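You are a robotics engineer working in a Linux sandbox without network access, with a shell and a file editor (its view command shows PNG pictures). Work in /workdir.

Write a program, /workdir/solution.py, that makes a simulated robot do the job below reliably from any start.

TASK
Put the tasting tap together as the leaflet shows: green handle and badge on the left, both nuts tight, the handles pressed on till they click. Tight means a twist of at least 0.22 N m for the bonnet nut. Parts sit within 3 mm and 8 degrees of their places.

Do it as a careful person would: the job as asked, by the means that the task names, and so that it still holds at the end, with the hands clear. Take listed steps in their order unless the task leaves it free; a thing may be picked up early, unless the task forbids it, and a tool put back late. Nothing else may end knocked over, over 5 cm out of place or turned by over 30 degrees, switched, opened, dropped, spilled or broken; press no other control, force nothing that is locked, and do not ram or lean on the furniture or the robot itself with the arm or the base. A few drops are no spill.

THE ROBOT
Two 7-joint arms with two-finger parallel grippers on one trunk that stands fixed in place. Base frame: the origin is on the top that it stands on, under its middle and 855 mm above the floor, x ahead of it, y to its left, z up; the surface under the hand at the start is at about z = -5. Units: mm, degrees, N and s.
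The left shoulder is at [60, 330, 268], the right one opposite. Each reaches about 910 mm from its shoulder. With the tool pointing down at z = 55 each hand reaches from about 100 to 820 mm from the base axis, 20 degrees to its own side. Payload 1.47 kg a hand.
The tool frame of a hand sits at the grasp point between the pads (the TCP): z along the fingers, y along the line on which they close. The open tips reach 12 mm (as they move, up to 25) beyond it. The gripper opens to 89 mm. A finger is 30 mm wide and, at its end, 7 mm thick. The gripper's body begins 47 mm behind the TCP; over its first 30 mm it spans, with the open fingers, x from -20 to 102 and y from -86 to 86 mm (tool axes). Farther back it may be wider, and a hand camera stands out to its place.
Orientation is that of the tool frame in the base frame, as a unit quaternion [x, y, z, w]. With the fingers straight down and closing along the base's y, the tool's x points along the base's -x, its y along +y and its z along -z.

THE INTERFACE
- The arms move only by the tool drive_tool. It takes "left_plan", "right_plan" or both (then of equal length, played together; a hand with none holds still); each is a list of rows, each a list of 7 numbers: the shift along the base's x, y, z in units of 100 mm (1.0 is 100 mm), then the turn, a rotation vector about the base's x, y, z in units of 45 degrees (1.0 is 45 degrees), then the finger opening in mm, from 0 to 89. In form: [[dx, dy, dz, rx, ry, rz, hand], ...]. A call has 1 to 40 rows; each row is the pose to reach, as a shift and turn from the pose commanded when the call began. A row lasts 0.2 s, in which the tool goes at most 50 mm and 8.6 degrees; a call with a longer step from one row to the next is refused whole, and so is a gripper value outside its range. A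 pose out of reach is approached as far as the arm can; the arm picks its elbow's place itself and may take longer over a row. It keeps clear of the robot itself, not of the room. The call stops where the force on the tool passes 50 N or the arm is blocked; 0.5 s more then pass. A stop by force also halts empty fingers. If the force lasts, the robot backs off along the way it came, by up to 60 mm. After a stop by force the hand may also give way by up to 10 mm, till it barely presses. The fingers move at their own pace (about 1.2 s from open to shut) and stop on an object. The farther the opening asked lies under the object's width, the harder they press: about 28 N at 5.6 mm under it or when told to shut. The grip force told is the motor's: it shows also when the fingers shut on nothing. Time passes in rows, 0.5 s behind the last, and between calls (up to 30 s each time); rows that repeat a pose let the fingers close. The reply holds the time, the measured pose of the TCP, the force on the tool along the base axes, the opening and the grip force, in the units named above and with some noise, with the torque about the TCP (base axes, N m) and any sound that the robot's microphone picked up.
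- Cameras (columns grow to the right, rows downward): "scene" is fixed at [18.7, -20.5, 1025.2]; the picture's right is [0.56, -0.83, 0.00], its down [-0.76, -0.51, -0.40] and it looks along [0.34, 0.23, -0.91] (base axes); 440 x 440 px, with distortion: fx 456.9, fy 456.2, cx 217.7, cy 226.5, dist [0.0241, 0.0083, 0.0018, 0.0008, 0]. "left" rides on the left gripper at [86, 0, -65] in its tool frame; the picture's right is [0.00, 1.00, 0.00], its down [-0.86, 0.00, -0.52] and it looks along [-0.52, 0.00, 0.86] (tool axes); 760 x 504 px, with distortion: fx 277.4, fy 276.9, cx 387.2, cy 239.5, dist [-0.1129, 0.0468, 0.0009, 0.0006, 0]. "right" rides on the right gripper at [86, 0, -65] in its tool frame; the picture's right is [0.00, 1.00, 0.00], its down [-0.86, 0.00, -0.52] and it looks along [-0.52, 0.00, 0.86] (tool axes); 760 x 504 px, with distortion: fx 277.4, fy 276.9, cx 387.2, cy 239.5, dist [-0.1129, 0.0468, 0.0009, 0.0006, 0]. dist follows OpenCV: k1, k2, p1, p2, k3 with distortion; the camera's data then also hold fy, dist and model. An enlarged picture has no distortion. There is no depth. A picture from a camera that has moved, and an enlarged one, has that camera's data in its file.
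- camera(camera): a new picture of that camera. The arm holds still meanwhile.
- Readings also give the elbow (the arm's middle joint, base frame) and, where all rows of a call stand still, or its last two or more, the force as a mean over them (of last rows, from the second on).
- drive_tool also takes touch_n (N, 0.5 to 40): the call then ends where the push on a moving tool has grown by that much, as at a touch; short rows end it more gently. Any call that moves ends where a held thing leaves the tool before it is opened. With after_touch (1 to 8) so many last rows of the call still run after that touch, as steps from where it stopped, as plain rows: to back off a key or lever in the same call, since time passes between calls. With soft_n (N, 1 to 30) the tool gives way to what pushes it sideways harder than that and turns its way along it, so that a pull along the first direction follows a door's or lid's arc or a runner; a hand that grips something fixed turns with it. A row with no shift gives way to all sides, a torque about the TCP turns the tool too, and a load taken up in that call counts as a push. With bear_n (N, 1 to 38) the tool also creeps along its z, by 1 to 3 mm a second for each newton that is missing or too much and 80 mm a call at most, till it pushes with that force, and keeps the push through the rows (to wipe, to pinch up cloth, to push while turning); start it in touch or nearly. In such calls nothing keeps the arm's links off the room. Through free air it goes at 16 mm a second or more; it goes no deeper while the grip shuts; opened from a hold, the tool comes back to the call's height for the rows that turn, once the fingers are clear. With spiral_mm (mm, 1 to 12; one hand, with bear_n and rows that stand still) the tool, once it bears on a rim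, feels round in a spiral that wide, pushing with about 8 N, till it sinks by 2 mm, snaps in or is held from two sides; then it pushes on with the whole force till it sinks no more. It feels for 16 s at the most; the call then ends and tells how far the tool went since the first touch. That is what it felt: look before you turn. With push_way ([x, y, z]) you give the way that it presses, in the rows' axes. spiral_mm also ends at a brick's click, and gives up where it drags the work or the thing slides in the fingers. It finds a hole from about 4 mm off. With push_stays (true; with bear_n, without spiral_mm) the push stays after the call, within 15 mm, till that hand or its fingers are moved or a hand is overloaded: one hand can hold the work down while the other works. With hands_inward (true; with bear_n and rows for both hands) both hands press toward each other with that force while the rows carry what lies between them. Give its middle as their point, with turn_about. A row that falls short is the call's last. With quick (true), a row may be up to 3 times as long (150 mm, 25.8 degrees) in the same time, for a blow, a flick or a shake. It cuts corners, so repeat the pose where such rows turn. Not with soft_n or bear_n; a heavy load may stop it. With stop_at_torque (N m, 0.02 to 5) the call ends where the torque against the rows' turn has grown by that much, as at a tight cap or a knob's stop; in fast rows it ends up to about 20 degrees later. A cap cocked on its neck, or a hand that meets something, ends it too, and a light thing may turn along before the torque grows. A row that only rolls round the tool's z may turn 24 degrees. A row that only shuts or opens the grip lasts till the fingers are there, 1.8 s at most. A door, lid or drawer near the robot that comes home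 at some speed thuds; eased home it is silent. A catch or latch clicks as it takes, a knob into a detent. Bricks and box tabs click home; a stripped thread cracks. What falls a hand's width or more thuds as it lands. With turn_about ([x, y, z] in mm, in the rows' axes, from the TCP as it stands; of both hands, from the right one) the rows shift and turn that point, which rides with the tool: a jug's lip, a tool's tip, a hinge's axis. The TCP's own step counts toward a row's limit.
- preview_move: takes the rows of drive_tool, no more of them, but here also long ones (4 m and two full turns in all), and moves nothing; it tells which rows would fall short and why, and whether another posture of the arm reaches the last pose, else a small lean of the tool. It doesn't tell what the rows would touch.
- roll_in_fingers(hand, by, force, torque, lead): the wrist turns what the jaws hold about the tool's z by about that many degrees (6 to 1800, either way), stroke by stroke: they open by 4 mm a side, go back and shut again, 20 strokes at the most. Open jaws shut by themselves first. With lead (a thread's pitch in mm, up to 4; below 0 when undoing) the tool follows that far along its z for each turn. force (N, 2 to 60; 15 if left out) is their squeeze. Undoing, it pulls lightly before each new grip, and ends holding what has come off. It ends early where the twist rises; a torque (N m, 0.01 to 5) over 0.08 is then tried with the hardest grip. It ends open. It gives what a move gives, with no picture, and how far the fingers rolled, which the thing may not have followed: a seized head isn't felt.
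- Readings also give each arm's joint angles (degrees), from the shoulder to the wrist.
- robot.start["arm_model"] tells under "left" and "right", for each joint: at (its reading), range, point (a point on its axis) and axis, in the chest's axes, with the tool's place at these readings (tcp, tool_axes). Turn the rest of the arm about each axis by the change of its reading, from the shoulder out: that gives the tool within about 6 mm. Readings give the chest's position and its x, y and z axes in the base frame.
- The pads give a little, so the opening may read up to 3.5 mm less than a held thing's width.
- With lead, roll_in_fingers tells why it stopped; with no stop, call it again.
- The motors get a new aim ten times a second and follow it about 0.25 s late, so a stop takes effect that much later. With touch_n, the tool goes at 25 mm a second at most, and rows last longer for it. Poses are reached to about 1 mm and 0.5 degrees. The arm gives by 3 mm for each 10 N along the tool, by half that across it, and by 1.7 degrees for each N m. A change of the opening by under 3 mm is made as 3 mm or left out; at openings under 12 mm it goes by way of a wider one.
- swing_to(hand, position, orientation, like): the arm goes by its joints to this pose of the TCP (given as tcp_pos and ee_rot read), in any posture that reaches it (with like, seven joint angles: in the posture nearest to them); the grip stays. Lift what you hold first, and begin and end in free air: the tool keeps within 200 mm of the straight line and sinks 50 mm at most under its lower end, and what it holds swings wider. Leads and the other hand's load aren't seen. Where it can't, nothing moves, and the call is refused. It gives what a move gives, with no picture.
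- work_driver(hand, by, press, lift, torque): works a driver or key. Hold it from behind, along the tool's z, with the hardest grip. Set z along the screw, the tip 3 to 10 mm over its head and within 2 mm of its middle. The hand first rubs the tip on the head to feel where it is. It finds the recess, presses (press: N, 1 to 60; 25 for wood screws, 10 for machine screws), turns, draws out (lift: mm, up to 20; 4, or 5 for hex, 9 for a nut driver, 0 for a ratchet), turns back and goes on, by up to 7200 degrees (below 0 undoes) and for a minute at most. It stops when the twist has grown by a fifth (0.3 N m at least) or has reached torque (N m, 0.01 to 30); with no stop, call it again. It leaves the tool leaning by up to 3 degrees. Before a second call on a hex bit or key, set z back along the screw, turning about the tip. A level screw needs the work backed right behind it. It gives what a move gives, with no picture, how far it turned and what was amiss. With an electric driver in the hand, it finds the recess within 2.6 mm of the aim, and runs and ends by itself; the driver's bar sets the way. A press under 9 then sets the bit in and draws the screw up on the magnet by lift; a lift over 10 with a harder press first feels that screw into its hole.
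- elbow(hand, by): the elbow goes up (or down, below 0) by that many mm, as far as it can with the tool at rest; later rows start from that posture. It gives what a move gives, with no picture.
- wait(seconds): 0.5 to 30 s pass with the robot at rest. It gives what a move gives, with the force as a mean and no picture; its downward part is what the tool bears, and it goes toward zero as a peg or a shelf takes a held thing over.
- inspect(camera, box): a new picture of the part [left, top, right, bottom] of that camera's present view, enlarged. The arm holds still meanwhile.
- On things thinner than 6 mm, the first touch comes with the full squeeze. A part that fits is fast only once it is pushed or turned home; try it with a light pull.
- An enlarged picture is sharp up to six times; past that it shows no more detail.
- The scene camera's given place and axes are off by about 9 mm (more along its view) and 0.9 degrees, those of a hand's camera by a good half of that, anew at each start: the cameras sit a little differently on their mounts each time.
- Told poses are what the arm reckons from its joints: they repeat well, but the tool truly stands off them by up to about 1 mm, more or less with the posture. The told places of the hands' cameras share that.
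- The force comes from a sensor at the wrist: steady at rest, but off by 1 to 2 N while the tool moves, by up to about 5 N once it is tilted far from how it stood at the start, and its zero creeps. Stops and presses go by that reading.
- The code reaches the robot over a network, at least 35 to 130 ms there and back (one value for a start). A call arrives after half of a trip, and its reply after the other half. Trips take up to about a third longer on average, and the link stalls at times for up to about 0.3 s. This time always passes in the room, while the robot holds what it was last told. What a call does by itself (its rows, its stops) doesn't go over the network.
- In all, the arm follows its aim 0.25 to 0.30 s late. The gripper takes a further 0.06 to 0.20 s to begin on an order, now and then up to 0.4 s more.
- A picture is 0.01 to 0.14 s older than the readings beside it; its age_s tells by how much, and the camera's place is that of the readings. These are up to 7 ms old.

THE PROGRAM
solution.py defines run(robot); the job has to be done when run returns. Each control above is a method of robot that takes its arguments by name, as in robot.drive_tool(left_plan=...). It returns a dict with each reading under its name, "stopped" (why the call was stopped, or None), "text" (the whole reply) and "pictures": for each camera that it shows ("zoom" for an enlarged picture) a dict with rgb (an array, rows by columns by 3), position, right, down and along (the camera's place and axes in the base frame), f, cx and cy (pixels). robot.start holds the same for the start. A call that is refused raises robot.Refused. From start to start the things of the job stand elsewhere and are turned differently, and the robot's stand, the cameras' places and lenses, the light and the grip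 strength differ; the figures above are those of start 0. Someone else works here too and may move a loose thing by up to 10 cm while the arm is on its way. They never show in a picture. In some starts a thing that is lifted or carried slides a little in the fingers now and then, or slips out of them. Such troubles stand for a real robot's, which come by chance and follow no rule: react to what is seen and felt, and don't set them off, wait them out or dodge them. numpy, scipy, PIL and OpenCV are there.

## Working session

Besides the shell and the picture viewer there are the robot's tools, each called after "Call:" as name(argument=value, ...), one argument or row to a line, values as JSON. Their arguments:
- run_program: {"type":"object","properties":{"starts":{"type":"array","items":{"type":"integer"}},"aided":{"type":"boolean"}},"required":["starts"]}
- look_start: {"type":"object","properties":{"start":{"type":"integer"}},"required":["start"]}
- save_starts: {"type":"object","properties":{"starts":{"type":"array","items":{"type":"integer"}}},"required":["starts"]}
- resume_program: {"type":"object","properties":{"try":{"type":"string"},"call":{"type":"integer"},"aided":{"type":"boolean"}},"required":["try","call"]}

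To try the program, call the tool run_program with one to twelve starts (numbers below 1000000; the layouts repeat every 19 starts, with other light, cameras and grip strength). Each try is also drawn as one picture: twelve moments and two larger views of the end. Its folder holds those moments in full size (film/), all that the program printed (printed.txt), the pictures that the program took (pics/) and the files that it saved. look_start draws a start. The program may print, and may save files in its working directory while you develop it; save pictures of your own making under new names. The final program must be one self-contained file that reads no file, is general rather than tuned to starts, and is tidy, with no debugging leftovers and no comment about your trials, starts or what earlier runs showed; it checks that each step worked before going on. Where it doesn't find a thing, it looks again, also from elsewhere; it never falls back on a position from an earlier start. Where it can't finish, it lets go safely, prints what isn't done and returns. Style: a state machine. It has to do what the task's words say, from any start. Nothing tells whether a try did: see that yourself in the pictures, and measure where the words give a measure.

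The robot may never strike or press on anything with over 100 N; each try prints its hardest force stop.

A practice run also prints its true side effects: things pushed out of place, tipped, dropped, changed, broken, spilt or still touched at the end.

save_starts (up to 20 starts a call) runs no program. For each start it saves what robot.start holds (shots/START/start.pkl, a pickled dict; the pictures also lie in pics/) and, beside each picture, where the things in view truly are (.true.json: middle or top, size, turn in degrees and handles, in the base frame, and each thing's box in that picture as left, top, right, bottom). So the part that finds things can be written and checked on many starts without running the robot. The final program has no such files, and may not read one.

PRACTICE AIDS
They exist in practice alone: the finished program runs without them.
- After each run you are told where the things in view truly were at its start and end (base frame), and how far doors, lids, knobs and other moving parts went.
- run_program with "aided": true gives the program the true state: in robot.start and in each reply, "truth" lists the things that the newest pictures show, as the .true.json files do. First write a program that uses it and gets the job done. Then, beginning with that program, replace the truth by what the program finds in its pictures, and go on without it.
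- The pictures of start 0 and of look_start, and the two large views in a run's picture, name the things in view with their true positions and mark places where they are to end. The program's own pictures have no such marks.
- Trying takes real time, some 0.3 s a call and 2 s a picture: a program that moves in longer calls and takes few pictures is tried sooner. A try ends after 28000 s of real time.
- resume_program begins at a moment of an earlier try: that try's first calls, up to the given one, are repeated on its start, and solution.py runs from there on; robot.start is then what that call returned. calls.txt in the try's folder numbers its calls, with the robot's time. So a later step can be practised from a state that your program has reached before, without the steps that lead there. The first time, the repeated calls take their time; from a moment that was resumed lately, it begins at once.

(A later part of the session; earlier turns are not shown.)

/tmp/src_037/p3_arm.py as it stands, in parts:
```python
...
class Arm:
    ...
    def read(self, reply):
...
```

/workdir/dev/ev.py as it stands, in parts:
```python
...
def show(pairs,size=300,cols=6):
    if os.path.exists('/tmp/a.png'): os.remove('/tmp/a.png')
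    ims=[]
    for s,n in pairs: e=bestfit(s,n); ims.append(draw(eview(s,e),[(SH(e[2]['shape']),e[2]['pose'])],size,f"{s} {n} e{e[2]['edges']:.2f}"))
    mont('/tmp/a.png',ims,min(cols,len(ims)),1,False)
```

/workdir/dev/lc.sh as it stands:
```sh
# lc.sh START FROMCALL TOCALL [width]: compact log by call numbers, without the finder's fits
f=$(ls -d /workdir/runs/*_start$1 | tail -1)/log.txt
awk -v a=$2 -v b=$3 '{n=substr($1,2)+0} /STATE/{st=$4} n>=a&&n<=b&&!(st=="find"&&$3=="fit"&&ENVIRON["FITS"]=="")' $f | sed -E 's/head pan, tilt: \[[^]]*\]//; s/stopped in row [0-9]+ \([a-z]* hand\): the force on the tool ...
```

Call:
run_program(
  starts=[160,161,162,163,167,152,153,154,170,197],
  aided=false,
)

```text
start 160: the program ran to its end; ended at 987 s after 504 calls; force stops 0; side effects: none; picture: runs/037_start160/film.png
truly, at the start (base frame, mm): drip grid middle [514.0, 245.0, 19.0], turned -96.0 degrees; tap lever middle [419.0, 309.0, 41.0], turned -96.0 degrees; seal ring middle [335.0, 318.0, 19.0], turned -96.0 degrees; tap badge middle [467.0, -233.0, 36.0], turned -96.0 degrees; tap lever middle [411.0, 220.0, 41.0], turned -96.0 degrees; seal ring middle [326.0, 228.0, 19.0], turned -96.0 degrees; tap badge middle [475.0, -148.0, 36.0], turned -96.0 degrees; bonnet nut middle [299.0, -125.0, 14.0], turned 69.0 degrees; tap handle middle [392.0, -244.0, 15.0], turned 89.0 degrees; bonnet nut middle [296.0, -237.0, 14.0], turned -18.0 degrees; tap handle middle [408.0, -141.0, 15.0], turned 111.0 degrees; crown cap middle [384.0, -442.0, 268.0], turned -82.0 degrees; tap tower middle [402.0, 30.0, 106.0], turned -96.0 degrees; crown cap middle [482.0, -443.0, 268.0], turned -58.0 degrees; blue work board middle [397.0, 30.0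, 12.0], turned -96.0 degrees; beer bottle middle [384.0, -442.0, 132.0], turned -82.0 degrees
truly, at the end (base frame, mm): drip grid middle [348.0, 35.0, 31.0], turned -96.0 degrees; seal ring middle [366.0, -26.0, 199.0], turned 162.0 degrees; tap badge middle [465.0, 51.0, 226.0], turned -96.0 degrees; tap lever middle [366.0, -26.0, 201.0], turned -108.0 degrees; seal ring middle [378.0, 90.0, 199.0], turned -81.0 degrees; tap badge middle [459.0, -4.0, 226.0], turned -96.0 degrees; bonnet nut middle [378.0, 90.0, 196.0], turned -20.0 degrees; tap handle middle [378.0, 90.0, 263.0], turned 155.0 degrees; bonnet nut middle [366.0, -25.0, 196.0], turned -53.0 degrees; tap handle middle [366.0, -26.0, 263.0], turned -85.0 degrees; crown cap middle [384.0, -442.0, 268.0], turned -82.0 degrees; crown cap middle [482.0, -443.0, 268.0], turned -58.0 degrees; crown cap middle [399.0, -578.0, 268.0], turned -104.0 degrees; crown cap middle [493.0, -565.0, 268.0], turned -118.0 degrees; crown cap middle [580.0, -524.0, 268.0], turned -84.0 degrees; ring pull middle [268.0, -482.0, 158.0], turned to -0.0 degrees (shut 0.0, open 85.0)
truly, parts that move: right curtain slides from 0 (shut) to 806 (open) mm: 644.6 at the start, 644.6 to 644.6 on the way, 644.6 at the end; ring pull turns from 0 (shut) to 85 (open) degrees: -0 at the start, -0 to -0 on the way, -0 at the end
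The tap is assembled.

start 161: the program ran to its end; ended at 1393 s after 699 calls; force stops 0; side effects: none; picture: runs/037_start161/film.png
truly, at the start (base frame, mm): drip grid middle [451.0, 237.0, 22.0], turned -97.0 degrees; tap lever middle [358.0, 304.0, 44.0], turned -97.0 degrees; seal ring middle [274.0, 315.0, 22.0], turned -97.0 degrees; tap badge middle [390.0, -239.0, 39.0], turned -97.0 degrees; tap lever middle [347.0, 215.0, 44.0], turned -97.0 degrees; seal ring middle [263.0, 226.0, 22.0], turned -97.0 degrees; tap badge middle [400.0, -155.0, 39.0], turned -97.0 degrees; bonnet nut middle [207.0, -130.0, 17.0], turned -97.0 degrees; tap handle middle [326.0, -246.0, 18.0], turned 8.0 degrees; bonnet nut middle [197.0, -279.0, 17.0], turned -110.0 degrees; tap handle middle [313.0, -116.0, 18.0], turned 18.0 degrees; tap tower middle [333.0, 25.0, 109.0], turned -97.0 degrees; blue work board middle [328.0, 26.0, 15.0], turned -97.0 degrees; crown cap middle [399.0, -450.0, 271.0], turned -59.0 degrees; crown cap middle [301.0, -446.0, 271.0], turned -83.0 degrees; tap leaflet middle [609.0, 176.0, 130.0], turned -97.0 degrees
truly, at the end (base frame, mm): drip grid middle [277.0, 32.0, 34.0], turned -97.0 degrees; seal ring middle [296.0, -29.0, 202.0], turned -80.0 degrees; tap badge middle [396.0, 44.0, 229.0], turned -97.0 degrees; tap lever middle [296.0, -29.0, 204.0], turned -158.0 degrees; seal ring middle [311.0, 86.0, 202.0], turned -80.0 degrees; tap badge middle [389.0, -10.0, 229.0], turned -98.0 degrees; bonnet nut middle [310.0, 87.0, 199.0], turned -152.0 degrees; tap handle middle [310.0, 86.0, 266.0], turned 64.0 degrees; bonnet nut middle [296.0, -29.0, 199.0], turned -160.0 degrees; tap handle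 middle [296.0, -29.0, 266.0], turned 112.0 degrees; crown cap middle [301.0, -446.0, 271.0], turned -83.0 degrees; crown cap middle [399.0, -450.0, 271.0], turned -59.0 degrees; beer bottle middle [301.0, -446.0, 135.0], turned -83.0 degrees; beer bottle middle [399.0, -450.0, 135.0], turned -59.0 degrees; tap leaflet middle [609.0, 176.0, 130.0], turned -97.0 degrees; tap tower middle [333.0, 25.0, 109.0], turned -97.0 degrees
truly, parts that move: right curtain slides from 0 (shut) to 806 (open) mm: 644.6 at the start, 644.6 to 644.6 on the way, 644.6 at the end; ring pull turns from 0 (shut) to 85 (open) degrees: -0 at the start, -0 to -0 on the way, -0 at the end
CARRY: the right arm stopped on its way (stopped in row 5 (right hand): the held thing left the tool; the commanded pose is now the measured one)
CHECK: the left bonnet nut isn't on its seat
CARRY: the green handle isn't seen in the fingers
SET_DOWN: the right arm stopped on its way (stopped in row 3 (right hand): the held thing left the tool; the commanded pose is now the measured one)
CHECK: the green handle isn't on its seat
SET_DOWN: the right arm stopped on its way (stopped in row 3 (right hand): the held thing left the tool; the commanded pose is now the measured one)
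CHECK: the white handle isn't on its seat
The tap is assembled.

start 162: the program ran to its end; ended at 1019 s after 511 calls; force stops 0; side effects: none; picture: runs/037_start162/film.png
truly, at the start (base frame, mm): drip grid middle [494.0, 321.0, 17.0], turned -90.0 degrees; tap lever middle [394.0, 376.0, 40.0], turned -90.0 degrees; seal ring middle [309.0, 376.0, 17.0], turned -90.0 degrees; tap badge middle [492.0, -159.0, 35.0], turned -90.0 degrees; tap lever middle [394.0, 286.0, 40.0], turned -90.0 degrees; seal ring middle [309.0, 286.0, 17.0], turned -90.0 degrees; tap badge middle [492.0, -74.0, 35.0], turned -90.0 degrees; bonnet nut middle [293.0, -58.0, 12.0], turned 81.0 degrees; tap handle middle [387.0, -184.0, 14.0], turned -56.0 degrees; bonnet nut middle [289.0, -175.0, 12.0], turned -104.0 degrees; tap handle middle [372.0, -53.0, 14.0], turned 95.0 degrees; tap tower middle [403.0, 96.0, 104.0], turned -90.0 degrees; crown cap middle [527.0, -367.0, 267.0], turned -52.0 degrees; crown cap middle [429.0, -375.0, 267.0], turned -76.0 degrees; blue work board middle [398.0, 96.0, 11.0], turned -90.0 degrees; tap leaflet middle [673.0, 258.0, 126.0], turned -91.0 degrees
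truly, at the end (base frame, mm): drip grid middle [347.0, 96.0, 29.0], turned -90.0 degrees; seal ring middle [373.0, 38.0, 197.0], turned 166.0 degrees; tap badge middle [463.0, 122.0, 225.0], turned -90.0 degrees; tap lever middle [373.0, 38.0, 200.0], turned -90.0 degrees; tap badge middle [463.0, 68.0, 225.0], turned -91.0 degrees; bonnet nut middle [373.0, 154.0, 194.0], turned 45.0 degrees; tap handle middle [373.0, 154.0, 262.0], turned -123.0 degrees; bonnet nut middle [373.0, 38.0, 194.0], turned -151.0 degrees; tap handle middle [373.0, 38.0, 262.0], turned -71.0 degrees; crown cap middle [429.0, -375.0, 267.0], turned -76.0 degrees; crown cap middle [527.0, -367.0, 267.0], turned -52.0 degrees; crown cap middle [457.0, -510.0, 267.0], turned -98.0 degrees; crown cap middle [550.0, -488.0, 267.0], turned -112.0 degrees; crown cap middle [633.0, -438.0, 267.0], turned -78.0 degrees; ring pull middle [317.0, -426.0, 157.0], turned to -0.0 degrees (shut 0.0, open 85.0); beer bottle middle [429.0, -375.0, 131.0], turned -76.0 degrees
truly, parts that move: right curtain slides from 0 (shut) to 806 (open) mm: 644.6 at the start, 644.6 to 644.6 on the way, 644.6 at the end; ring pull turns from 0 (shut) to 85 (open) degrees: -0 at the start, -0 to -0 on the way, -0 at the end
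The tap is assembled.

start 163: the program ran to its end; ended at 941 s after 486 calls; force stops 0; side effects: none; picture: runs/037_start163/film.png
truly, at the start (base frame, mm): drip grid middle [442.0, 321.0, 18.0], turned -83.0 degrees; tap lever middle [336.0, 364.0, 41.0], turned -83.0 degrees; seal ring middle [252.0, 354.0, 18.0], turned -83.0 degrees; tap badge middle [499.0, -156.0, 35.0], turned -83.0 degrees; tap lever middle [347.0, 274.0, 41.0], turned -83.0 degrees; seal ring middle [263.0, 264.0, 18.0], turned -83.0 degrees; tap badge middle [489.0, -71.0, 35.0], turned -83.0 degrees; bonnet nut middle [295.0, -94.0, 13.0], turned -83.0 degrees; tap handle middle [480.0, -262.0, 11.0], turned -23.0 degrees; bonnet nut middle [382.0, -224.0, 13.0], turned -40.0 degrees; tap handle middle [390.0, -83.0, 45.0], turned -83.0 degrees; tap tower middle [380.0, 87.0, 105.0], turned -83.0 degrees; crown cap middle [464.0, -377.0, 267.0], turned -69.0 degrees; blue work board middle [375.0, 86.0, 12.0], turned -83.0 degrees; crown cap middle [560.0, -358.0, 267.0], turned -45.0 degrees
truly, at the end (base frame, mm): drip grid middle [324.0, 80.0, 30.0], turned -83.0 degrees; tap lever middle [343.0, 141.0, 201.0], turned -143.0 degrees; tap badge middle [436.0, 120.0, 225.0], turned -83.0 degrees; tap lever middle [357.0, 26.0, 201.0], turned -143.0 degrees; seal ring middle [357.0, 26.0, 198.0], turned -58.0 degrees; tap badge middle [442.0, 67.0, 225.0], turned -83.0 degrees; bonnet nut middle [343.0, 141.0, 195.0], turned -117.0 degrees; tap handle middle [343.0, 141.0, 262.0], turned -105.0 degrees; bonnet nut middle [357.0, 26.0, 195.0], turned -7.0 degrees; tap handle middle [357.0, 26.0, 262.0], turned -83.0 degrees; crown cap middle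 [464.0, -377.0, 267.0], turned -69.0 degrees; crown cap middle [560.0, -358.0, 267.0], turned -45.0 degrees; crown cap middle [508.0, -507.0, 267.0], turned -91.0 degrees; crown cap middle [597.0, -474.0, 267.0], turned -105.0 degrees; crown cap middle [673.0, -415.0, 267.0], turned -71.0 degrees; ring pull middle [358.0, -442.0, 158.0], turned to -0.0 degrees (shut 0.0, open 85.0)
truly, parts that move: right curtain slides from 0 (shut) to 806 (open) mm: 644.6 at the start, 644.6 to 644.6 on the way, 644.6 at the end; ring pull turns from 0 (shut) to 85 (open) degrees: -0 at the start, -0 to -0 on the way, -0 at the end
The tap is assembled.

start 167: the program ran to its end; ended at 1075 s after 519 calls; force stops 0; side effects: none; picture: runs/037_start167/film.png
truly, at the start (base frame, mm): drip grid middle [398.0, 325.0, 18.0], turned -85.0 degrees; tap lever middle [293.0, 370.0, 40.0], turned -85.0 degrees; seal ring middle [208.0, 362.0, 18.0], turned -85.0 degrees; tap badge middle [443.0, -153.0, 35.0], turned -85.0 degrees; tap lever middle [301.0, 281.0, 40.0], turned -85.0 degrees; seal ring middle [217.0, 273.0, 18.0], turned -85.0 degrees; tap badge middle [435.0, -68.0, 35.0], turned -85.0 degrees; bonnet nut middle [280.0, -64.0, 13.0], turned 151.0 degrees; tap handle middle [431.0, -313.0, 5.0], turned 102.0 degrees; bonnet nut middle [278.0, -226.0, 13.0], turned -69.0 degrees; tap handle middle [349.0, -64.0, 14.0], turned -74.0 degrees; tap tower middle [329.0, 93.0, 105.0], turned -85.0 degrees; crown cap middle [402.0, -374.0, 267.0], turned -71.0 degrees; crown cap middle [498.0, -356.0, 267.0], turned -47.0 degrees; blue work board middle [324.0, 92.0, 11.0], turned -85.0 degrees; beer bottle middle [402.0, -374.0,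 131.0], turned -71.0 degrees
truly, at the end (base frame, mm): drip grid middle [273.0, 88.0, 30.0], turned -85.0 degrees; tap lever middle [293.0, 147.0, 200.0], turned -143.0 degrees; seal ring middle [294.0, 147.0, 197.0], turned -87.0 degrees; tap badge middle [386.0, 125.0, 225.0], turned -85.0 degrees; tap lever middle [305.0, 32.0, 200.0], turned -84.0 degrees; seal ring middle [306.0, 33.0, 197.0], turned -56.0 degrees; tap badge middle [391.0, 71.0, 225.0], turned -84.0 degrees; bonnet nut middle [294.0, 147.0, 194.0], turned 132.0 degrees; tap handle middle [293.0, 147.0, 262.0], turned -103.0 degrees; bonnet nut middle [305.0, 32.0, 194.0], turned -7.0 degrees; tap handle middle [305.0, 32.0, 262.0], turned -37.0 degrees; crown cap middle [402.0, -374.0, 267.0], turned -71.0 degrees; crown cap middle [498.0, -356.0, 267.0], turned -47.0 degrees; crown cap middle [443.0, -505.0, 267.0], turned -93.0 degrees; crown cap middle [533.0, -474.0, 267.0], turned -107.0 degrees; ring pull middle [295.0, -435.0, 157.0], turned to -0.0 degrees (shut 0.0, open 85.0)
truly, parts that move: ring pull turns from 0 (shut) to 85 (open) degrees: -0 at the start, -0 to -0 on the way, -0 at the end; right curtain slides from 0 (shut) to 806 (open) mm: 644.6 at the start, 644.6 to 644.6 on the way, 644.6 at the end
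The tap is assembled.

start 152: the program ran to its end; ended at 915 s after 494 calls; force stops 0; side effects: none; picture: runs/037_start152/film.png
truly, at the start (base frame, mm): drip grid middle [430.0, 403.0, 19.0], turned -86.0 degrees; tap lever middle [326.0, 452.0, 42.0], turned -86.0 degrees; seal ring middle [242.0, 446.0, 19.0], turned -86.0 degrees; tap badge middle [460.0, -76.0, 36.0], turned -86.0 degrees; tap lever middle [332.0, 362.0, 42.0], turned -86.0 degrees; seal ring middle [247.0, 356.0, 19.0], turned -86.0 degrees; tap badge middle [455.0, 9.0, 36.0], turned -86.0 degrees; bonnet nut middle [301.0, -11.0, 14.0], turned -118.0 degrees; tap handle middle [360.0, -82.0, 46.0], turned -86.0 degrees; bonnet nut middle [287.0, -103.0, 14.0], turned -176.0 degrees; tap handle middle [355.0, 2.0, 46.0], turned -86.0 degrees; tap tower middle [354.0, 173.0, 106.0], turned -86.0 degrees; crown cap middle [413.0, -295.0, 269.0], turned -72.0 degrees; crown cap middle [510.0, -281.0, 269.0], turned -48.0 degrees; right curtain middle [127.0, 763.0, 354.0], slid to 644.6 (shut 0.0, open 806.0); blue work board middle [349.0, 172.0, 13.0], turned -86.0 degrees
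truly, at the end (base frame, mm): drip grid middle [300.0, 169.0, 31.0], turned -86.0 degrees; tap lever middle [320.0, 229.0, 202.0], turned -144.0 degrees; seal ring middle [328.0, 113.0, 199.0], turned -39.0 degrees; tap badge middle [412.0, 204.0, 226.0], turned -86.0 degrees; tap lever middle [328.0, 113.0, 202.0], turned -101.0 degrees; seal ring middle [320.0, 229.0, 199.0], turned -101.0 degrees; tap badge middle [416.0, 149.0, 226.0], turned -86.0 degrees; bonnet nut middle [321.0, 229.0, 196.0], turned -62.0 degrees; tap handle middle [320.0, 229.0, 263.0], turned -101.0 degrees; bonnet nut middle [328.0, 113.0, 196.0], turned 162.0 degrees; tap handle middle [328.0, 113.0, 263.0], turned -86.0 degrees; crown cap middle [413.0, -295.0, 269.0], turned -72.0 degrees; crown cap middle [510.0, -281.0, 269.0], turned -48.0 degrees; beer bottle middle [413.0, -295.0, 133.0], turned -72.0 degrees; beer bottle middle [510.0, -281.0, 133.0], turned -48.0 degrees; tap leaflet middle [597.0, 374.0, 128.0], turned -86.0 degrees
truly, parts that move: right curtain slides from 0 (shut) to 806 (open) mm: 644.6 at the start, 644.6 to 644.6 on the way, 644.6 at the end; ring pull turns from 0 (shut) to 85 (open) degrees: -0 at the start, -0 to -0 on the way, -0 at the end
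GRASP: the drip grid is no longer where it was
The tap is assembled.

start 153: the program ran to its end; ended at 938 s after 487 calls; force stops 0; side effects: none; picture: runs/037_start153/film.png
truly, at the start (base frame, mm): drip grid middle [394.0, 409.0, 17.0], turned -80.0 degrees; tap lever middle [286.0, 445.0, 39.0], turned -80.0 degrees; seal ring middle [202.0, 431.0, 17.0], turned -80.0 degrees; tap badge middle [478.0, -64.0, 34.0], turned -80.0 degrees; tap lever middle [301.0, 357.0, 39.0], turned -80.0 degrees; seal ring middle [218.0, 342.0, 17.0], turned -80.0 degrees; tap badge middle [463.0, 20.0, 34.0], turned -80.0 degrees; bonnet nut middle [305.0, -10.0, 12.0], turned -102.0 degrees; tap handle middle [373.0, -108.0, 14.0], turned 27.0 degrees; bonnet nut middle [284.0, -171.0, 12.0], turned -122.0 degrees; tap handle middle [364.0, 2.0, 44.0], turned -80.0 degrees; tap tower middle [344.0, 172.0, 104.0], turned -80.0 degrees; tap leaflet middle [580.0, 397.0, 126.0], turned -79.0 degrees; crown cap middle [455.0, -287.0, 266.0], turned -66.0 degrees; blue work board middle [340.0, 171.0, 10.0], turned -80.0 degrees; crown cap middle [550.0, -262.0, 266.0], turned -42.0 degrees
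truly, at the end (base frame, mm): drip grid middle [291.0, 162.0, 29.0], turned -80.0 degrees; tap lever middle [304.0, 224.0, 199.0], turned -139.0 degrees; seal ring middle [325.0, 110.0, 197.0], turned -69.0 degrees; tap badge middle [399.0, 209.0, 224.0], turned -80.0 degrees; tap lever middle [325.0, 109.0, 199.0], turned -94.0 degrees; tap badge middle [409.0, 155.0, 224.0], turned -80.0 degrees; bonnet nut middle [325.0, 109.0, 194.0], turned -108.0 degrees; tap handle middle [304.0, 224.0, 261.0], turned -79.0 degrees; bonnet nut middle [305.0, 224.0, 194.0], turned -6.0 degrees; tap handle middle [325.0, 109.0, 261.0], turned -80.0 degrees; beer bottle middle [455.0, -287.0, 130.0], turned -66.0 degrees; beer bottle middle [550.0, -262.0, 130.0], turned -42.0 degrees; tap tower middle [344.0, 172.0, 104.0], turned -80.0 degrees; tap leaflet middle [580.0, 397.0, 126.0], turned -79.0 degrees; right curtain middle [53.0, 732.0, 352.0], slid to 644.6 (shut 0.0, open 806.0); wheat beer can middle [355.0, -357.0, 76.0], turned -92.0 degrees
truly, parts that move: ring pull turns from 0 (shut) to 85 (open) degrees: -0 at the start, -0 to -0 on the way, -0 at the end; right curtain slides from 0 (shut) to 806 (open) mm: 644.6 at the start, 644.6 to 644.6 on the way, 644.6 at the end
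The tap is assembled.

start 154: the program ran to its end; ended at 1067 s after 546 calls; force stops 0; side effects: none; picture: runs/037_start154/film.png
truly, at the start (base frame, mm): drip grid middle [432.0, 264.0, 14.0], turned -89.0 degrees; tap lever middle [332.0, 318.0, 37.0], turned -89.0 degrees; seal ring middle [247.0, 317.0, 14.0], turned -89.0 degrees; tap badge middle [437.0, -216.0, 32.0], turned -89.0 degrees; tap lever middle [333.0, 228.0, 37.0], turned -89.0 degrees; seal ring middle [248.0, 227.0, 14.0], turned -89.0 degrees; tap badge middle [436.0, -131.0, 32.0], turned -89.0 degrees; bonnet nut middle [271.0, -111.0, 9.0], turned 122.0 degrees; tap handle middle [379.0, -207.0, 11.0], turned 34.0 degrees; bonnet nut middle [266.0, -314.0, 6.0], turned -176.0 degrees; tap handle middle [372.0, -119.0, 11.0], turned -23.0 degrees; tap tower middle [345.0, 38.0, 101.0], turned -89.0 degrees; tap leaflet middle [597.0, 226.0, 123.0], turned -89.0 degrees; crown cap middle [378.0, -432.0, 264.0], turned -75.0 degrees; crown cap middle [476.0, -423.0, 264.0], turned -51.0 degrees; blue work board middle [340.0, 38.0, 8.0], turned -89.0 degrees
truly, at the end (base frame, mm): drip grid middle [289.0, 38.0, 26.0], turned -89.0 degrees; seal ring middle [316.0, -20.0, 194.0], turned 160.0 degrees; tap badge middle [404.0, 65.0, 222.0], turned -89.0 degrees; tap lever middle [315.0, -20.0, 197.0], turned -164.0 degrees; seal ring middle [314.0, 96.0, 194.0], turned -60.0 degrees; tap badge middle [405.0, 12.0, 222.0], turned -89.0 degrees; bonnet nut middle [314.0, 96.0, 191.0], turned 104.0 degrees; tap handle middle [314.0, 96.0, 258.0], turned -54.0 degrees; bonnet nut middle [315.0, -20.0, 191.0], turned -121.0 degrees; tap handle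 middle [315.0, -20.0, 258.0], turned -79.0 degrees; crown cap middle [378.0, -432.0, 264.0], turned -75.0 degrees; crown cap middle [476.0, -423.0, 264.0], turned -51.0 degrees; crown cap middle [408.0, -566.0, 264.0], turned -97.0 degrees; crown cap middle [500.0, -543.0, 264.0], turned -111.0 degrees; crown cap middle [582.0, -492.0, 264.0], turned -77.0 degrees; ring pull middle [267.0, -485.0, 154.0], turned to -0.0 degrees (shut 0.0, open 85.0)
truly, parts that move: ring pull turns from 0 (shut) to 85 (open) degrees: -0 at the start, -0 to -0 on the way, -0 at the end; right curtain slides from 0 (shut) to 806 (open) mm: 644.6 at the start, 644.6 to 644.6 on the way, 644.6 at the end
The tap is assembled.

start 170: the program ran to its end; ended at 933 s after 484 calls; force stops 0; side effects: none; picture: runs/037_start170/film.png
truly, at the start (base frame, mm): drip grid middle [389.0, 407.0, 15.0], turned -79.0 degrees; tap lever middle [280.0, 441.0, 37.0], turned -79.0 degrees; seal ring middle [196.0, 425.0, 15.0], turned -79.0 degrees; tap badge middle [482.0, -64.0, 32.0], turned -79.0 degrees; tap lever middle [297.0, 353.0, 37.0], turned -79.0 degrees; seal ring middle [214.0, 337.0, 15.0], turned -79.0 degrees; tap badge middle [465.0, 19.0, 32.0], turned -79.0 degrees; bonnet nut middle [311.0, -13.0, 10.0], turned -8.0 degrees; tap handle middle [471.0, -136.0, 11.0], turned -136.0 degrees; bonnet nut middle [338.0, -175.0, 10.0], turned 63.0 degrees; tap handle middle [367.0, 0.0, 42.0], turned -79.0 degrees; crown cap middle [464.0, -288.0, 264.0], turned -65.0 degrees; tap leaflet middle [558.0, 400.0, 123.0], turned -79.0 degrees; tap tower middle [344.0, 169.0, 102.0], turned -79.0 degrees; crown cap middle [558.0, -261.0, 264.0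], turned -41.0 degrees; blue work board middle [339.0, 168.0, 8.0], turned -79.0 degrees
truly, at the end (base frame, mm): drip grid middle [290.0, 158.0, 27.0], turned -79.0 degrees; tap lever middle [303.0, 219.0, 197.0], turned -80.0 degrees; seal ring middle [326.0, 106.0, 195.0], turned -62.0 degrees; tap badge middle [397.0, 207.0, 222.0], turned -79.0 degrees; tap lever middle [326.0, 106.0, 197.0], turned -93.0 degrees; tap badge middle [408.0, 153.0, 222.0], turned -79.0 degrees; bonnet nut middle [303.0, 220.0, 192.0], turned 49.0 degrees; tap handle middle [303.0, 219.0, 259.0], turned -30.0 degrees; bonnet nut middle [326.0, 106.0, 192.0], turned 132.0 degrees; tap handle middle [326.0, 106.0, 259.0], turned -78.0 degrees; crown cap middle [464.0, -288.0, 264.0], turned -65.0 degrees; crown cap middle [558.0, -261.0, 264.0], turned -41.0 degrees; crown cap middle [518.0, -414.0, 264.0], turned -87.0 degrees; ring pull middle [364.0, -360.0, 154.0], turned to -0.0 degrees (shut 0.0, open 85.0); beer bottle middle [464.0, -288.0, 128.0], turned -65.0 degrees; beer bottle middle [558.0, -261.0, 128.0], turned -41.0 degrees
truly, parts that move: ring pull turns from 0 (shut) to 85 (open) degrees: -0 at the start, -0 to -0 on the way, -0 at the end; right curtain slides from 0 (shut) to 806 (open) mm: 644.6 at the start, 644.6 to 644.6 on the way, 644.6 at the end
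The tap is assembled.

start 197: the program ran to its end; ended at 960 s after 517 calls; force stops 0; side effects: none; picture: runs/037_start197/film.png
truly, at the start (base frame, mm): drip grid middle [381.0, 452.0, 18.0], turned -81.0 degrees; tap lever middle [273.0, 490.0, 41.0], turned -81.0 degrees; seal ring middle [190.0, 476.0, 18.0], turned -81.0 degrees; tap badge middle [459.0, -22.0, 35.0], turned -81.0 degrees; tap lever middle [288.0, 401.0, 41.0], turned -81.0 degrees; seal ring middle [204.0, 387.0, 18.0], turned -81.0 degrees; tap badge middle [445.0, 62.0, 35.0], turned -81.0 degrees; bonnet nut middle [273.0, 60.0, 13.0], turned 39.0 degrees; tap handle middle [356.0, -67.0, 14.0], turned -86.0 degrees; bonnet nut middle [295.0, -94.0, 13.0], turned -84.0 degrees; tap handle middle [362.0, 71.0, 15.0], turned -161.0 degrees; crown cap middle [570.0, -336.0, 267.0], turned -103.0 degrees; crown cap middle [482.0, -373.0, 267.0], turned -89.0 degrees; crown cap middle [644.0, -274.0, 267.0], turned -69.0 degrees; crown cap middle [528.0, -221.0, 267.0], turned -43.0 degrees; crown cap middle [433.0, -245.0, 267.0], turned -67.0 degrees
truly, at the end (base frame, mm): drip grid middle [274.0, 207.0, 30.0], turned -82.0 degrees; tap lever middle [290.0, 267.0, 201.0], turned -90.0 degrees; tap badge middle [383.0, 249.0, 225.0], turned -82.0 degrees; tap lever middle [306.0, 152.0, 201.0], turned -95.0 degrees; tap badge middle [391.0, 196.0, 225.0], turned -81.0 degrees; bonnet nut middle [290.0, 267.0, 195.0], turned 25.0 degrees; tap handle middle [290.0, 267.0, 262.0], turned -78.0 degrees; bonnet nut middle [307.0, 152.0, 195.0], turned 0.0 degrees; tap handle middle [306.0, 152.0, 262.0], turned -18.0 degrees; crown cap middle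 [433.0, -245.0, 267.0], turned -67.0 degrees; crown cap middle [528.0, -221.0, 267.0], turned -43.0 degrees; crown cap middle [482.0, -373.0, 267.0], turned -89.0 degrees; crown cap middle [570.0, -336.0, 267.0], turned -103.0 degrees; beer bottle middle [433.0, -245.0, 131.0], turned -67.0 degrees; beer bottle middle [528.0, -221.0, 131.0], turned -43.0 degrees; tap tower middle [328.0, 214.0, 105.0], turned -82.0 degrees
truly, parts that move: right curtain slides from 0 (shut) to 806 (open) mm: 644.6 at the start, 644.6 to 644.6 on the way, 644.6 at the end; ring pull turns from 0 (shut) to 85 (open) degrees: -0 at the start, -0 to -0 on the way, -0 at the end
The tap is assembled.
```

```bash
cd /workdir; for f in runs/037_*/log.txt; do echo $f ref $(grep -c REFUSED $f) press $(grep -c "hardest press" $f) maxdq $(grep -o "dq [0-9]*" $f | cut -d' ' -f2 | sort -n | tail -1); done; python dev/dv.py 'runs/037*' | tail -5 | cut -c1-170; n=$(grep -m1 "STATE grasp green handle" runs/037_start161/log.txt | sed 's/^\[\([0-9]*\).*/\1/'); sh dev/lc.sh 161 $n $((n+22)) 170; m=$(grep -m1 "STATE grasp white handle" runs/037_start161/log.txt | sed 's/^\[\([0-9]*\).*/\1/'); echo; sh dev/lc.sh 161 $((m+5)) $((m+18)) 170
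```

```text
runs/037_start152/log.txt ref 0 press 0 maxdq 13
runs/037_start153/log.txt ref 0 press 0 maxdq 9
runs/037_start154/log.txt ref 0 press 0 maxdq 20
runs/037_start160/log.txt ref 0 press 0 maxdq 10
runs/037_start161/log.txt ref 0 press 0 maxdq 11
runs/037_start162/log.txt ref 0 press 0 maxdq 9
runs/037_start163/log.txt ref 0 press 0 maxdq 7
runs/037_start167/log.txt ref 0 press 0 maxdq 20
runs/037_start170/log.txt ref 0 press 0 maxdq 13
runs/037_start197/log.txt ref 0 press 0 maxdq 13
165 168 69 [0. 1. 5.]
168 171 47 [0. 1. 3.]
171 174 42 [0. 1. 2.]
174 177 10 [0. 1. 2.]
177 190 0 
[483] drive r (14.1,-252.7,100.6 t20.9@152 x@21) F [-1. 0.5 0.7] w 45.9 
[483] grasp green handle
[485] seen HANDLE_green (69.9,-260.9,8.8 t84.2@-164 x@-164) R s0.80
[486] drive r (17.1,-261.4,68.3 t19.0@148 x@21) F [-1. 0.5 0.7] w 45.9 T 
[488] seen HANDLE_green (70.3,-260.7,8.8 t85.3@-163 x@-163) R s0.83
[489] drive r (20.0,-269.5,33.9 t19.8@151 x@21) w 45.9 T 
[490] drive r (19.8,-269.1,32.5 t19.8@151 x@21) F [-1.1 0.5 1.5] w 45.9 T TOUCH
[491] drive r (20.0,-270.0,32.4 t19.8@151 x@21) w 24.9 
[492] drive r (20.0,-270.1,32.4 t19.8@151 x@21) w 24.9 
[493] drive r (17.4,-261.1,68.0 t19.8@151 x@21) F [-1. 0.6 0.1] w 24.9 
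[494] drive r (14.6,-252.0,102.2 t19.9@151 x@21) w 22.7 
[494] cpu 5
[494] carry green handle
[496] fit HANDLE_green (58.0,-242.5,87.4 t84.7@-163 x@-163) [-6.8 0.5 9.3] e0.15 c0.00 s-0.24
[496] fit HANDLE_green (43.6,-236.1,106.8 t119.1@-146 x@23) [-21.2 6.9 28.7] e0.33 c0.00 s-0.11
[496] TROUBLE carry green handle Trouble("the green handle isn't seen in the fingers")
[496] recover green handle
[497] drive r (14.4,-252.4,103.7 t19.8@151 x@21) w 0.0 stopped in row 1 (right hand): the held thing left the tool
[498] drive r (14.3,-252.0,164.0 t19.7@151 x@21) w 0.0 
[499] drive r (14.2,-252.9,164.1 t19.7@151 x@21) w 40.0 
[499] find green handle
[500] drive r (14.3,-253.0,253.8 t19.7@151 x@21) w 40.0 
[501] swing r (20.3,-280.1,400.1 t0.0@-88 x@-90) w 40.0 dq 1 

[626] seen HANDLE_white (37.9,-126.7,8.8 t86.0@-154 x@-154) R s0.90
[627] drive r (22.3,-140.5,30.7 t14.8@-64 x@25) w 43.1 T 
[628] drive r (22.0,-140.6,29.8 t14.8@-64 x@25) F [-1. 0.4 1.1] w 43.1 T TOUCH
[629] drive r (22.1,-140.6,29.9 t14.8@-64 x@25) F [-0.6 0.8 1.] w 20.7 
[630] drive r (22.1,-140.6,29.9 t14.8@-64 x@25) F [-0.7 0.8 1.] w 20.7 
[631] drive r (26.5,-148.8,64.9 t14.8@-64 x@25) w 20.7 
[632] drive r (29.5,-157.8,98.7 t14.8@-64 x@25) w 20.7 
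[632] cpu 4
[632] carry white handle
[634] fit HANDLE_white (45.3,-143.7,76.5 t86.5@-154 x@-154) [-0.8 -0.5 -0.8] e0.82 c0.67 s0.78
[634] fit HANDLE_white (45.3,-143.7,76.5 t86.6@-154 x@-149) [-0.8 -0.5 -0.8] e0.81 c0.67 s0.78
[634] set_down white handle
[635] drive r (30.1,-157.4,188.4 t14.7@-65 x@25) F [-1.4 0.3 0.3] w 0.0 stopped in row 3 (right hand): the held thing left the tool
[635] TROUBLE set_down white handle Trouble('the right arm stopped on its way (stopped in row 3 (right hand): the held thing left the tool)')
[635] cpu 48
[635] recover white handle
[636] drive r (30.0,-157.3,203.4 t14.7@-64 x@25) w 0.0 
[637] drive r (29.6,-157.9,263.2 t14.7@-64 x@25) w 0.0 
[638] drive r (29.8,-157.7,263.3 t14.7@-64 x@25) w 40.0 
[638] check white handle
```

```bash
cd /workdir && sh dev/lc.sh 161 503 580 150 | grep -E "grasp|carry|set_down|TROUBLE|fit HANDLE|w (1|2)[0-9]\.|stopped|cpu" | head -48; python -c "
exec(open('dev/ev.py').read())
show([(161,488),(161,496),(161,634)],size=300,cols=3)"
```

```text
[507] cpu 10
[516] cpu 8
[524] cpu 9
[527] grasp green handle
[534] drive r (107.2,-389.2,23.4 t48.3@55 x@-126) F [-1.1 0.5 0.8] w 20.4 
[535] drive r (107.2,-389.2,23.4 t48.3@55 x@-126) F [-1.2 0.5 0.8] w 20.4 
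[536] drive r (107.5,-388.2,58.8 t48.3@55 x@-125) F [-1.1 0.6 0.6] w 20.4 
[537] drive r (106.4,-388.6,93.9 t48.3@55 x@-125) F [-1.2 1. 0.2] w 20.4 
[537] cpu 4
[537] carry green handle
[539] fit HANDLE_green (119.2,-372.2,68.8 t86.2@-126 x@-129) [1. -1.2 -1.8] e0.79 c0.97 s0.71
[539] fit HANDLE_green (119.3,-372.2,68.7 t86.2@-126 x@-108) [1. -1.2 -1.9] e0.79 c0.97 s0.79
[539] set_down green handle
[540] drive r (106.6,-388.9,453.5 t48.4@55 x@-125) F [-1.3 0.5 0.5] w 20.4 
[541] swing r (69.2,-59.3,410.0 t0.3@112 x@-90) w 20.4 dq 5 
[542] swing r (80.8,-214.8,316.2 t32.8@27 x@-129) F [-1.1 0.6 0.5] w 20.4 dq 3 
[543] swing r (23.5,-301.7,343.6 t48.5@-0 x@-177) w 20.4 dq 4 
[544] drive r (23.8,-302.0,269.0 t48.7@-0 x@-177) F [-1.1 -0.1 0.8] w 0.0 heard: thud | stopped in row 3 (right hand): the held thing left the tool
[544] TROUBLE set_down green handle Trouble('the right arm stopped on its way (stopped in row 3 (right hand): the held thing left the tool)')
[544] cpu 32
[549] fit HANDLE_green (-30.0,57.5,218.0 t0.0@107 x@0) [0. 0. 0.] e0.00 c0.00 s-0.30
[549] fit HANDLE_green (-30.0,57.5,218.0 t0.0@107 x@0) [0. 0. 0.] e0.00 c0.00 s-0.30
[555] fit HANDLE_green (-23.5,59.3,218.1 t0.3@176 x@0) [6.5 1.8 0.1] e0.36 c0.00 s0.02
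[555] fit HANDLE_green (-22.0,60.6,217.0 t5.1@-135 x@-0) [8. 3.1 -1.] e0.42 c0.00 s0.04
[561] fit HANDLE_green (-25.2,59.5,217.5 t0.8@-178 x@0) [4.8 2. -0.5] e0.24 c0.00 s-0.09
[561] fit HANDLE_green (-33.2,52.1,226.9 t1.9@80 x@-0) [-3.2 -5.4 8.9] e0.26 c0.00 s-0.09
[561] TROUBLE check green handle Trouble("the green handle isn't on its seat")
[571] cpu 9
[574] grasp green handle
```

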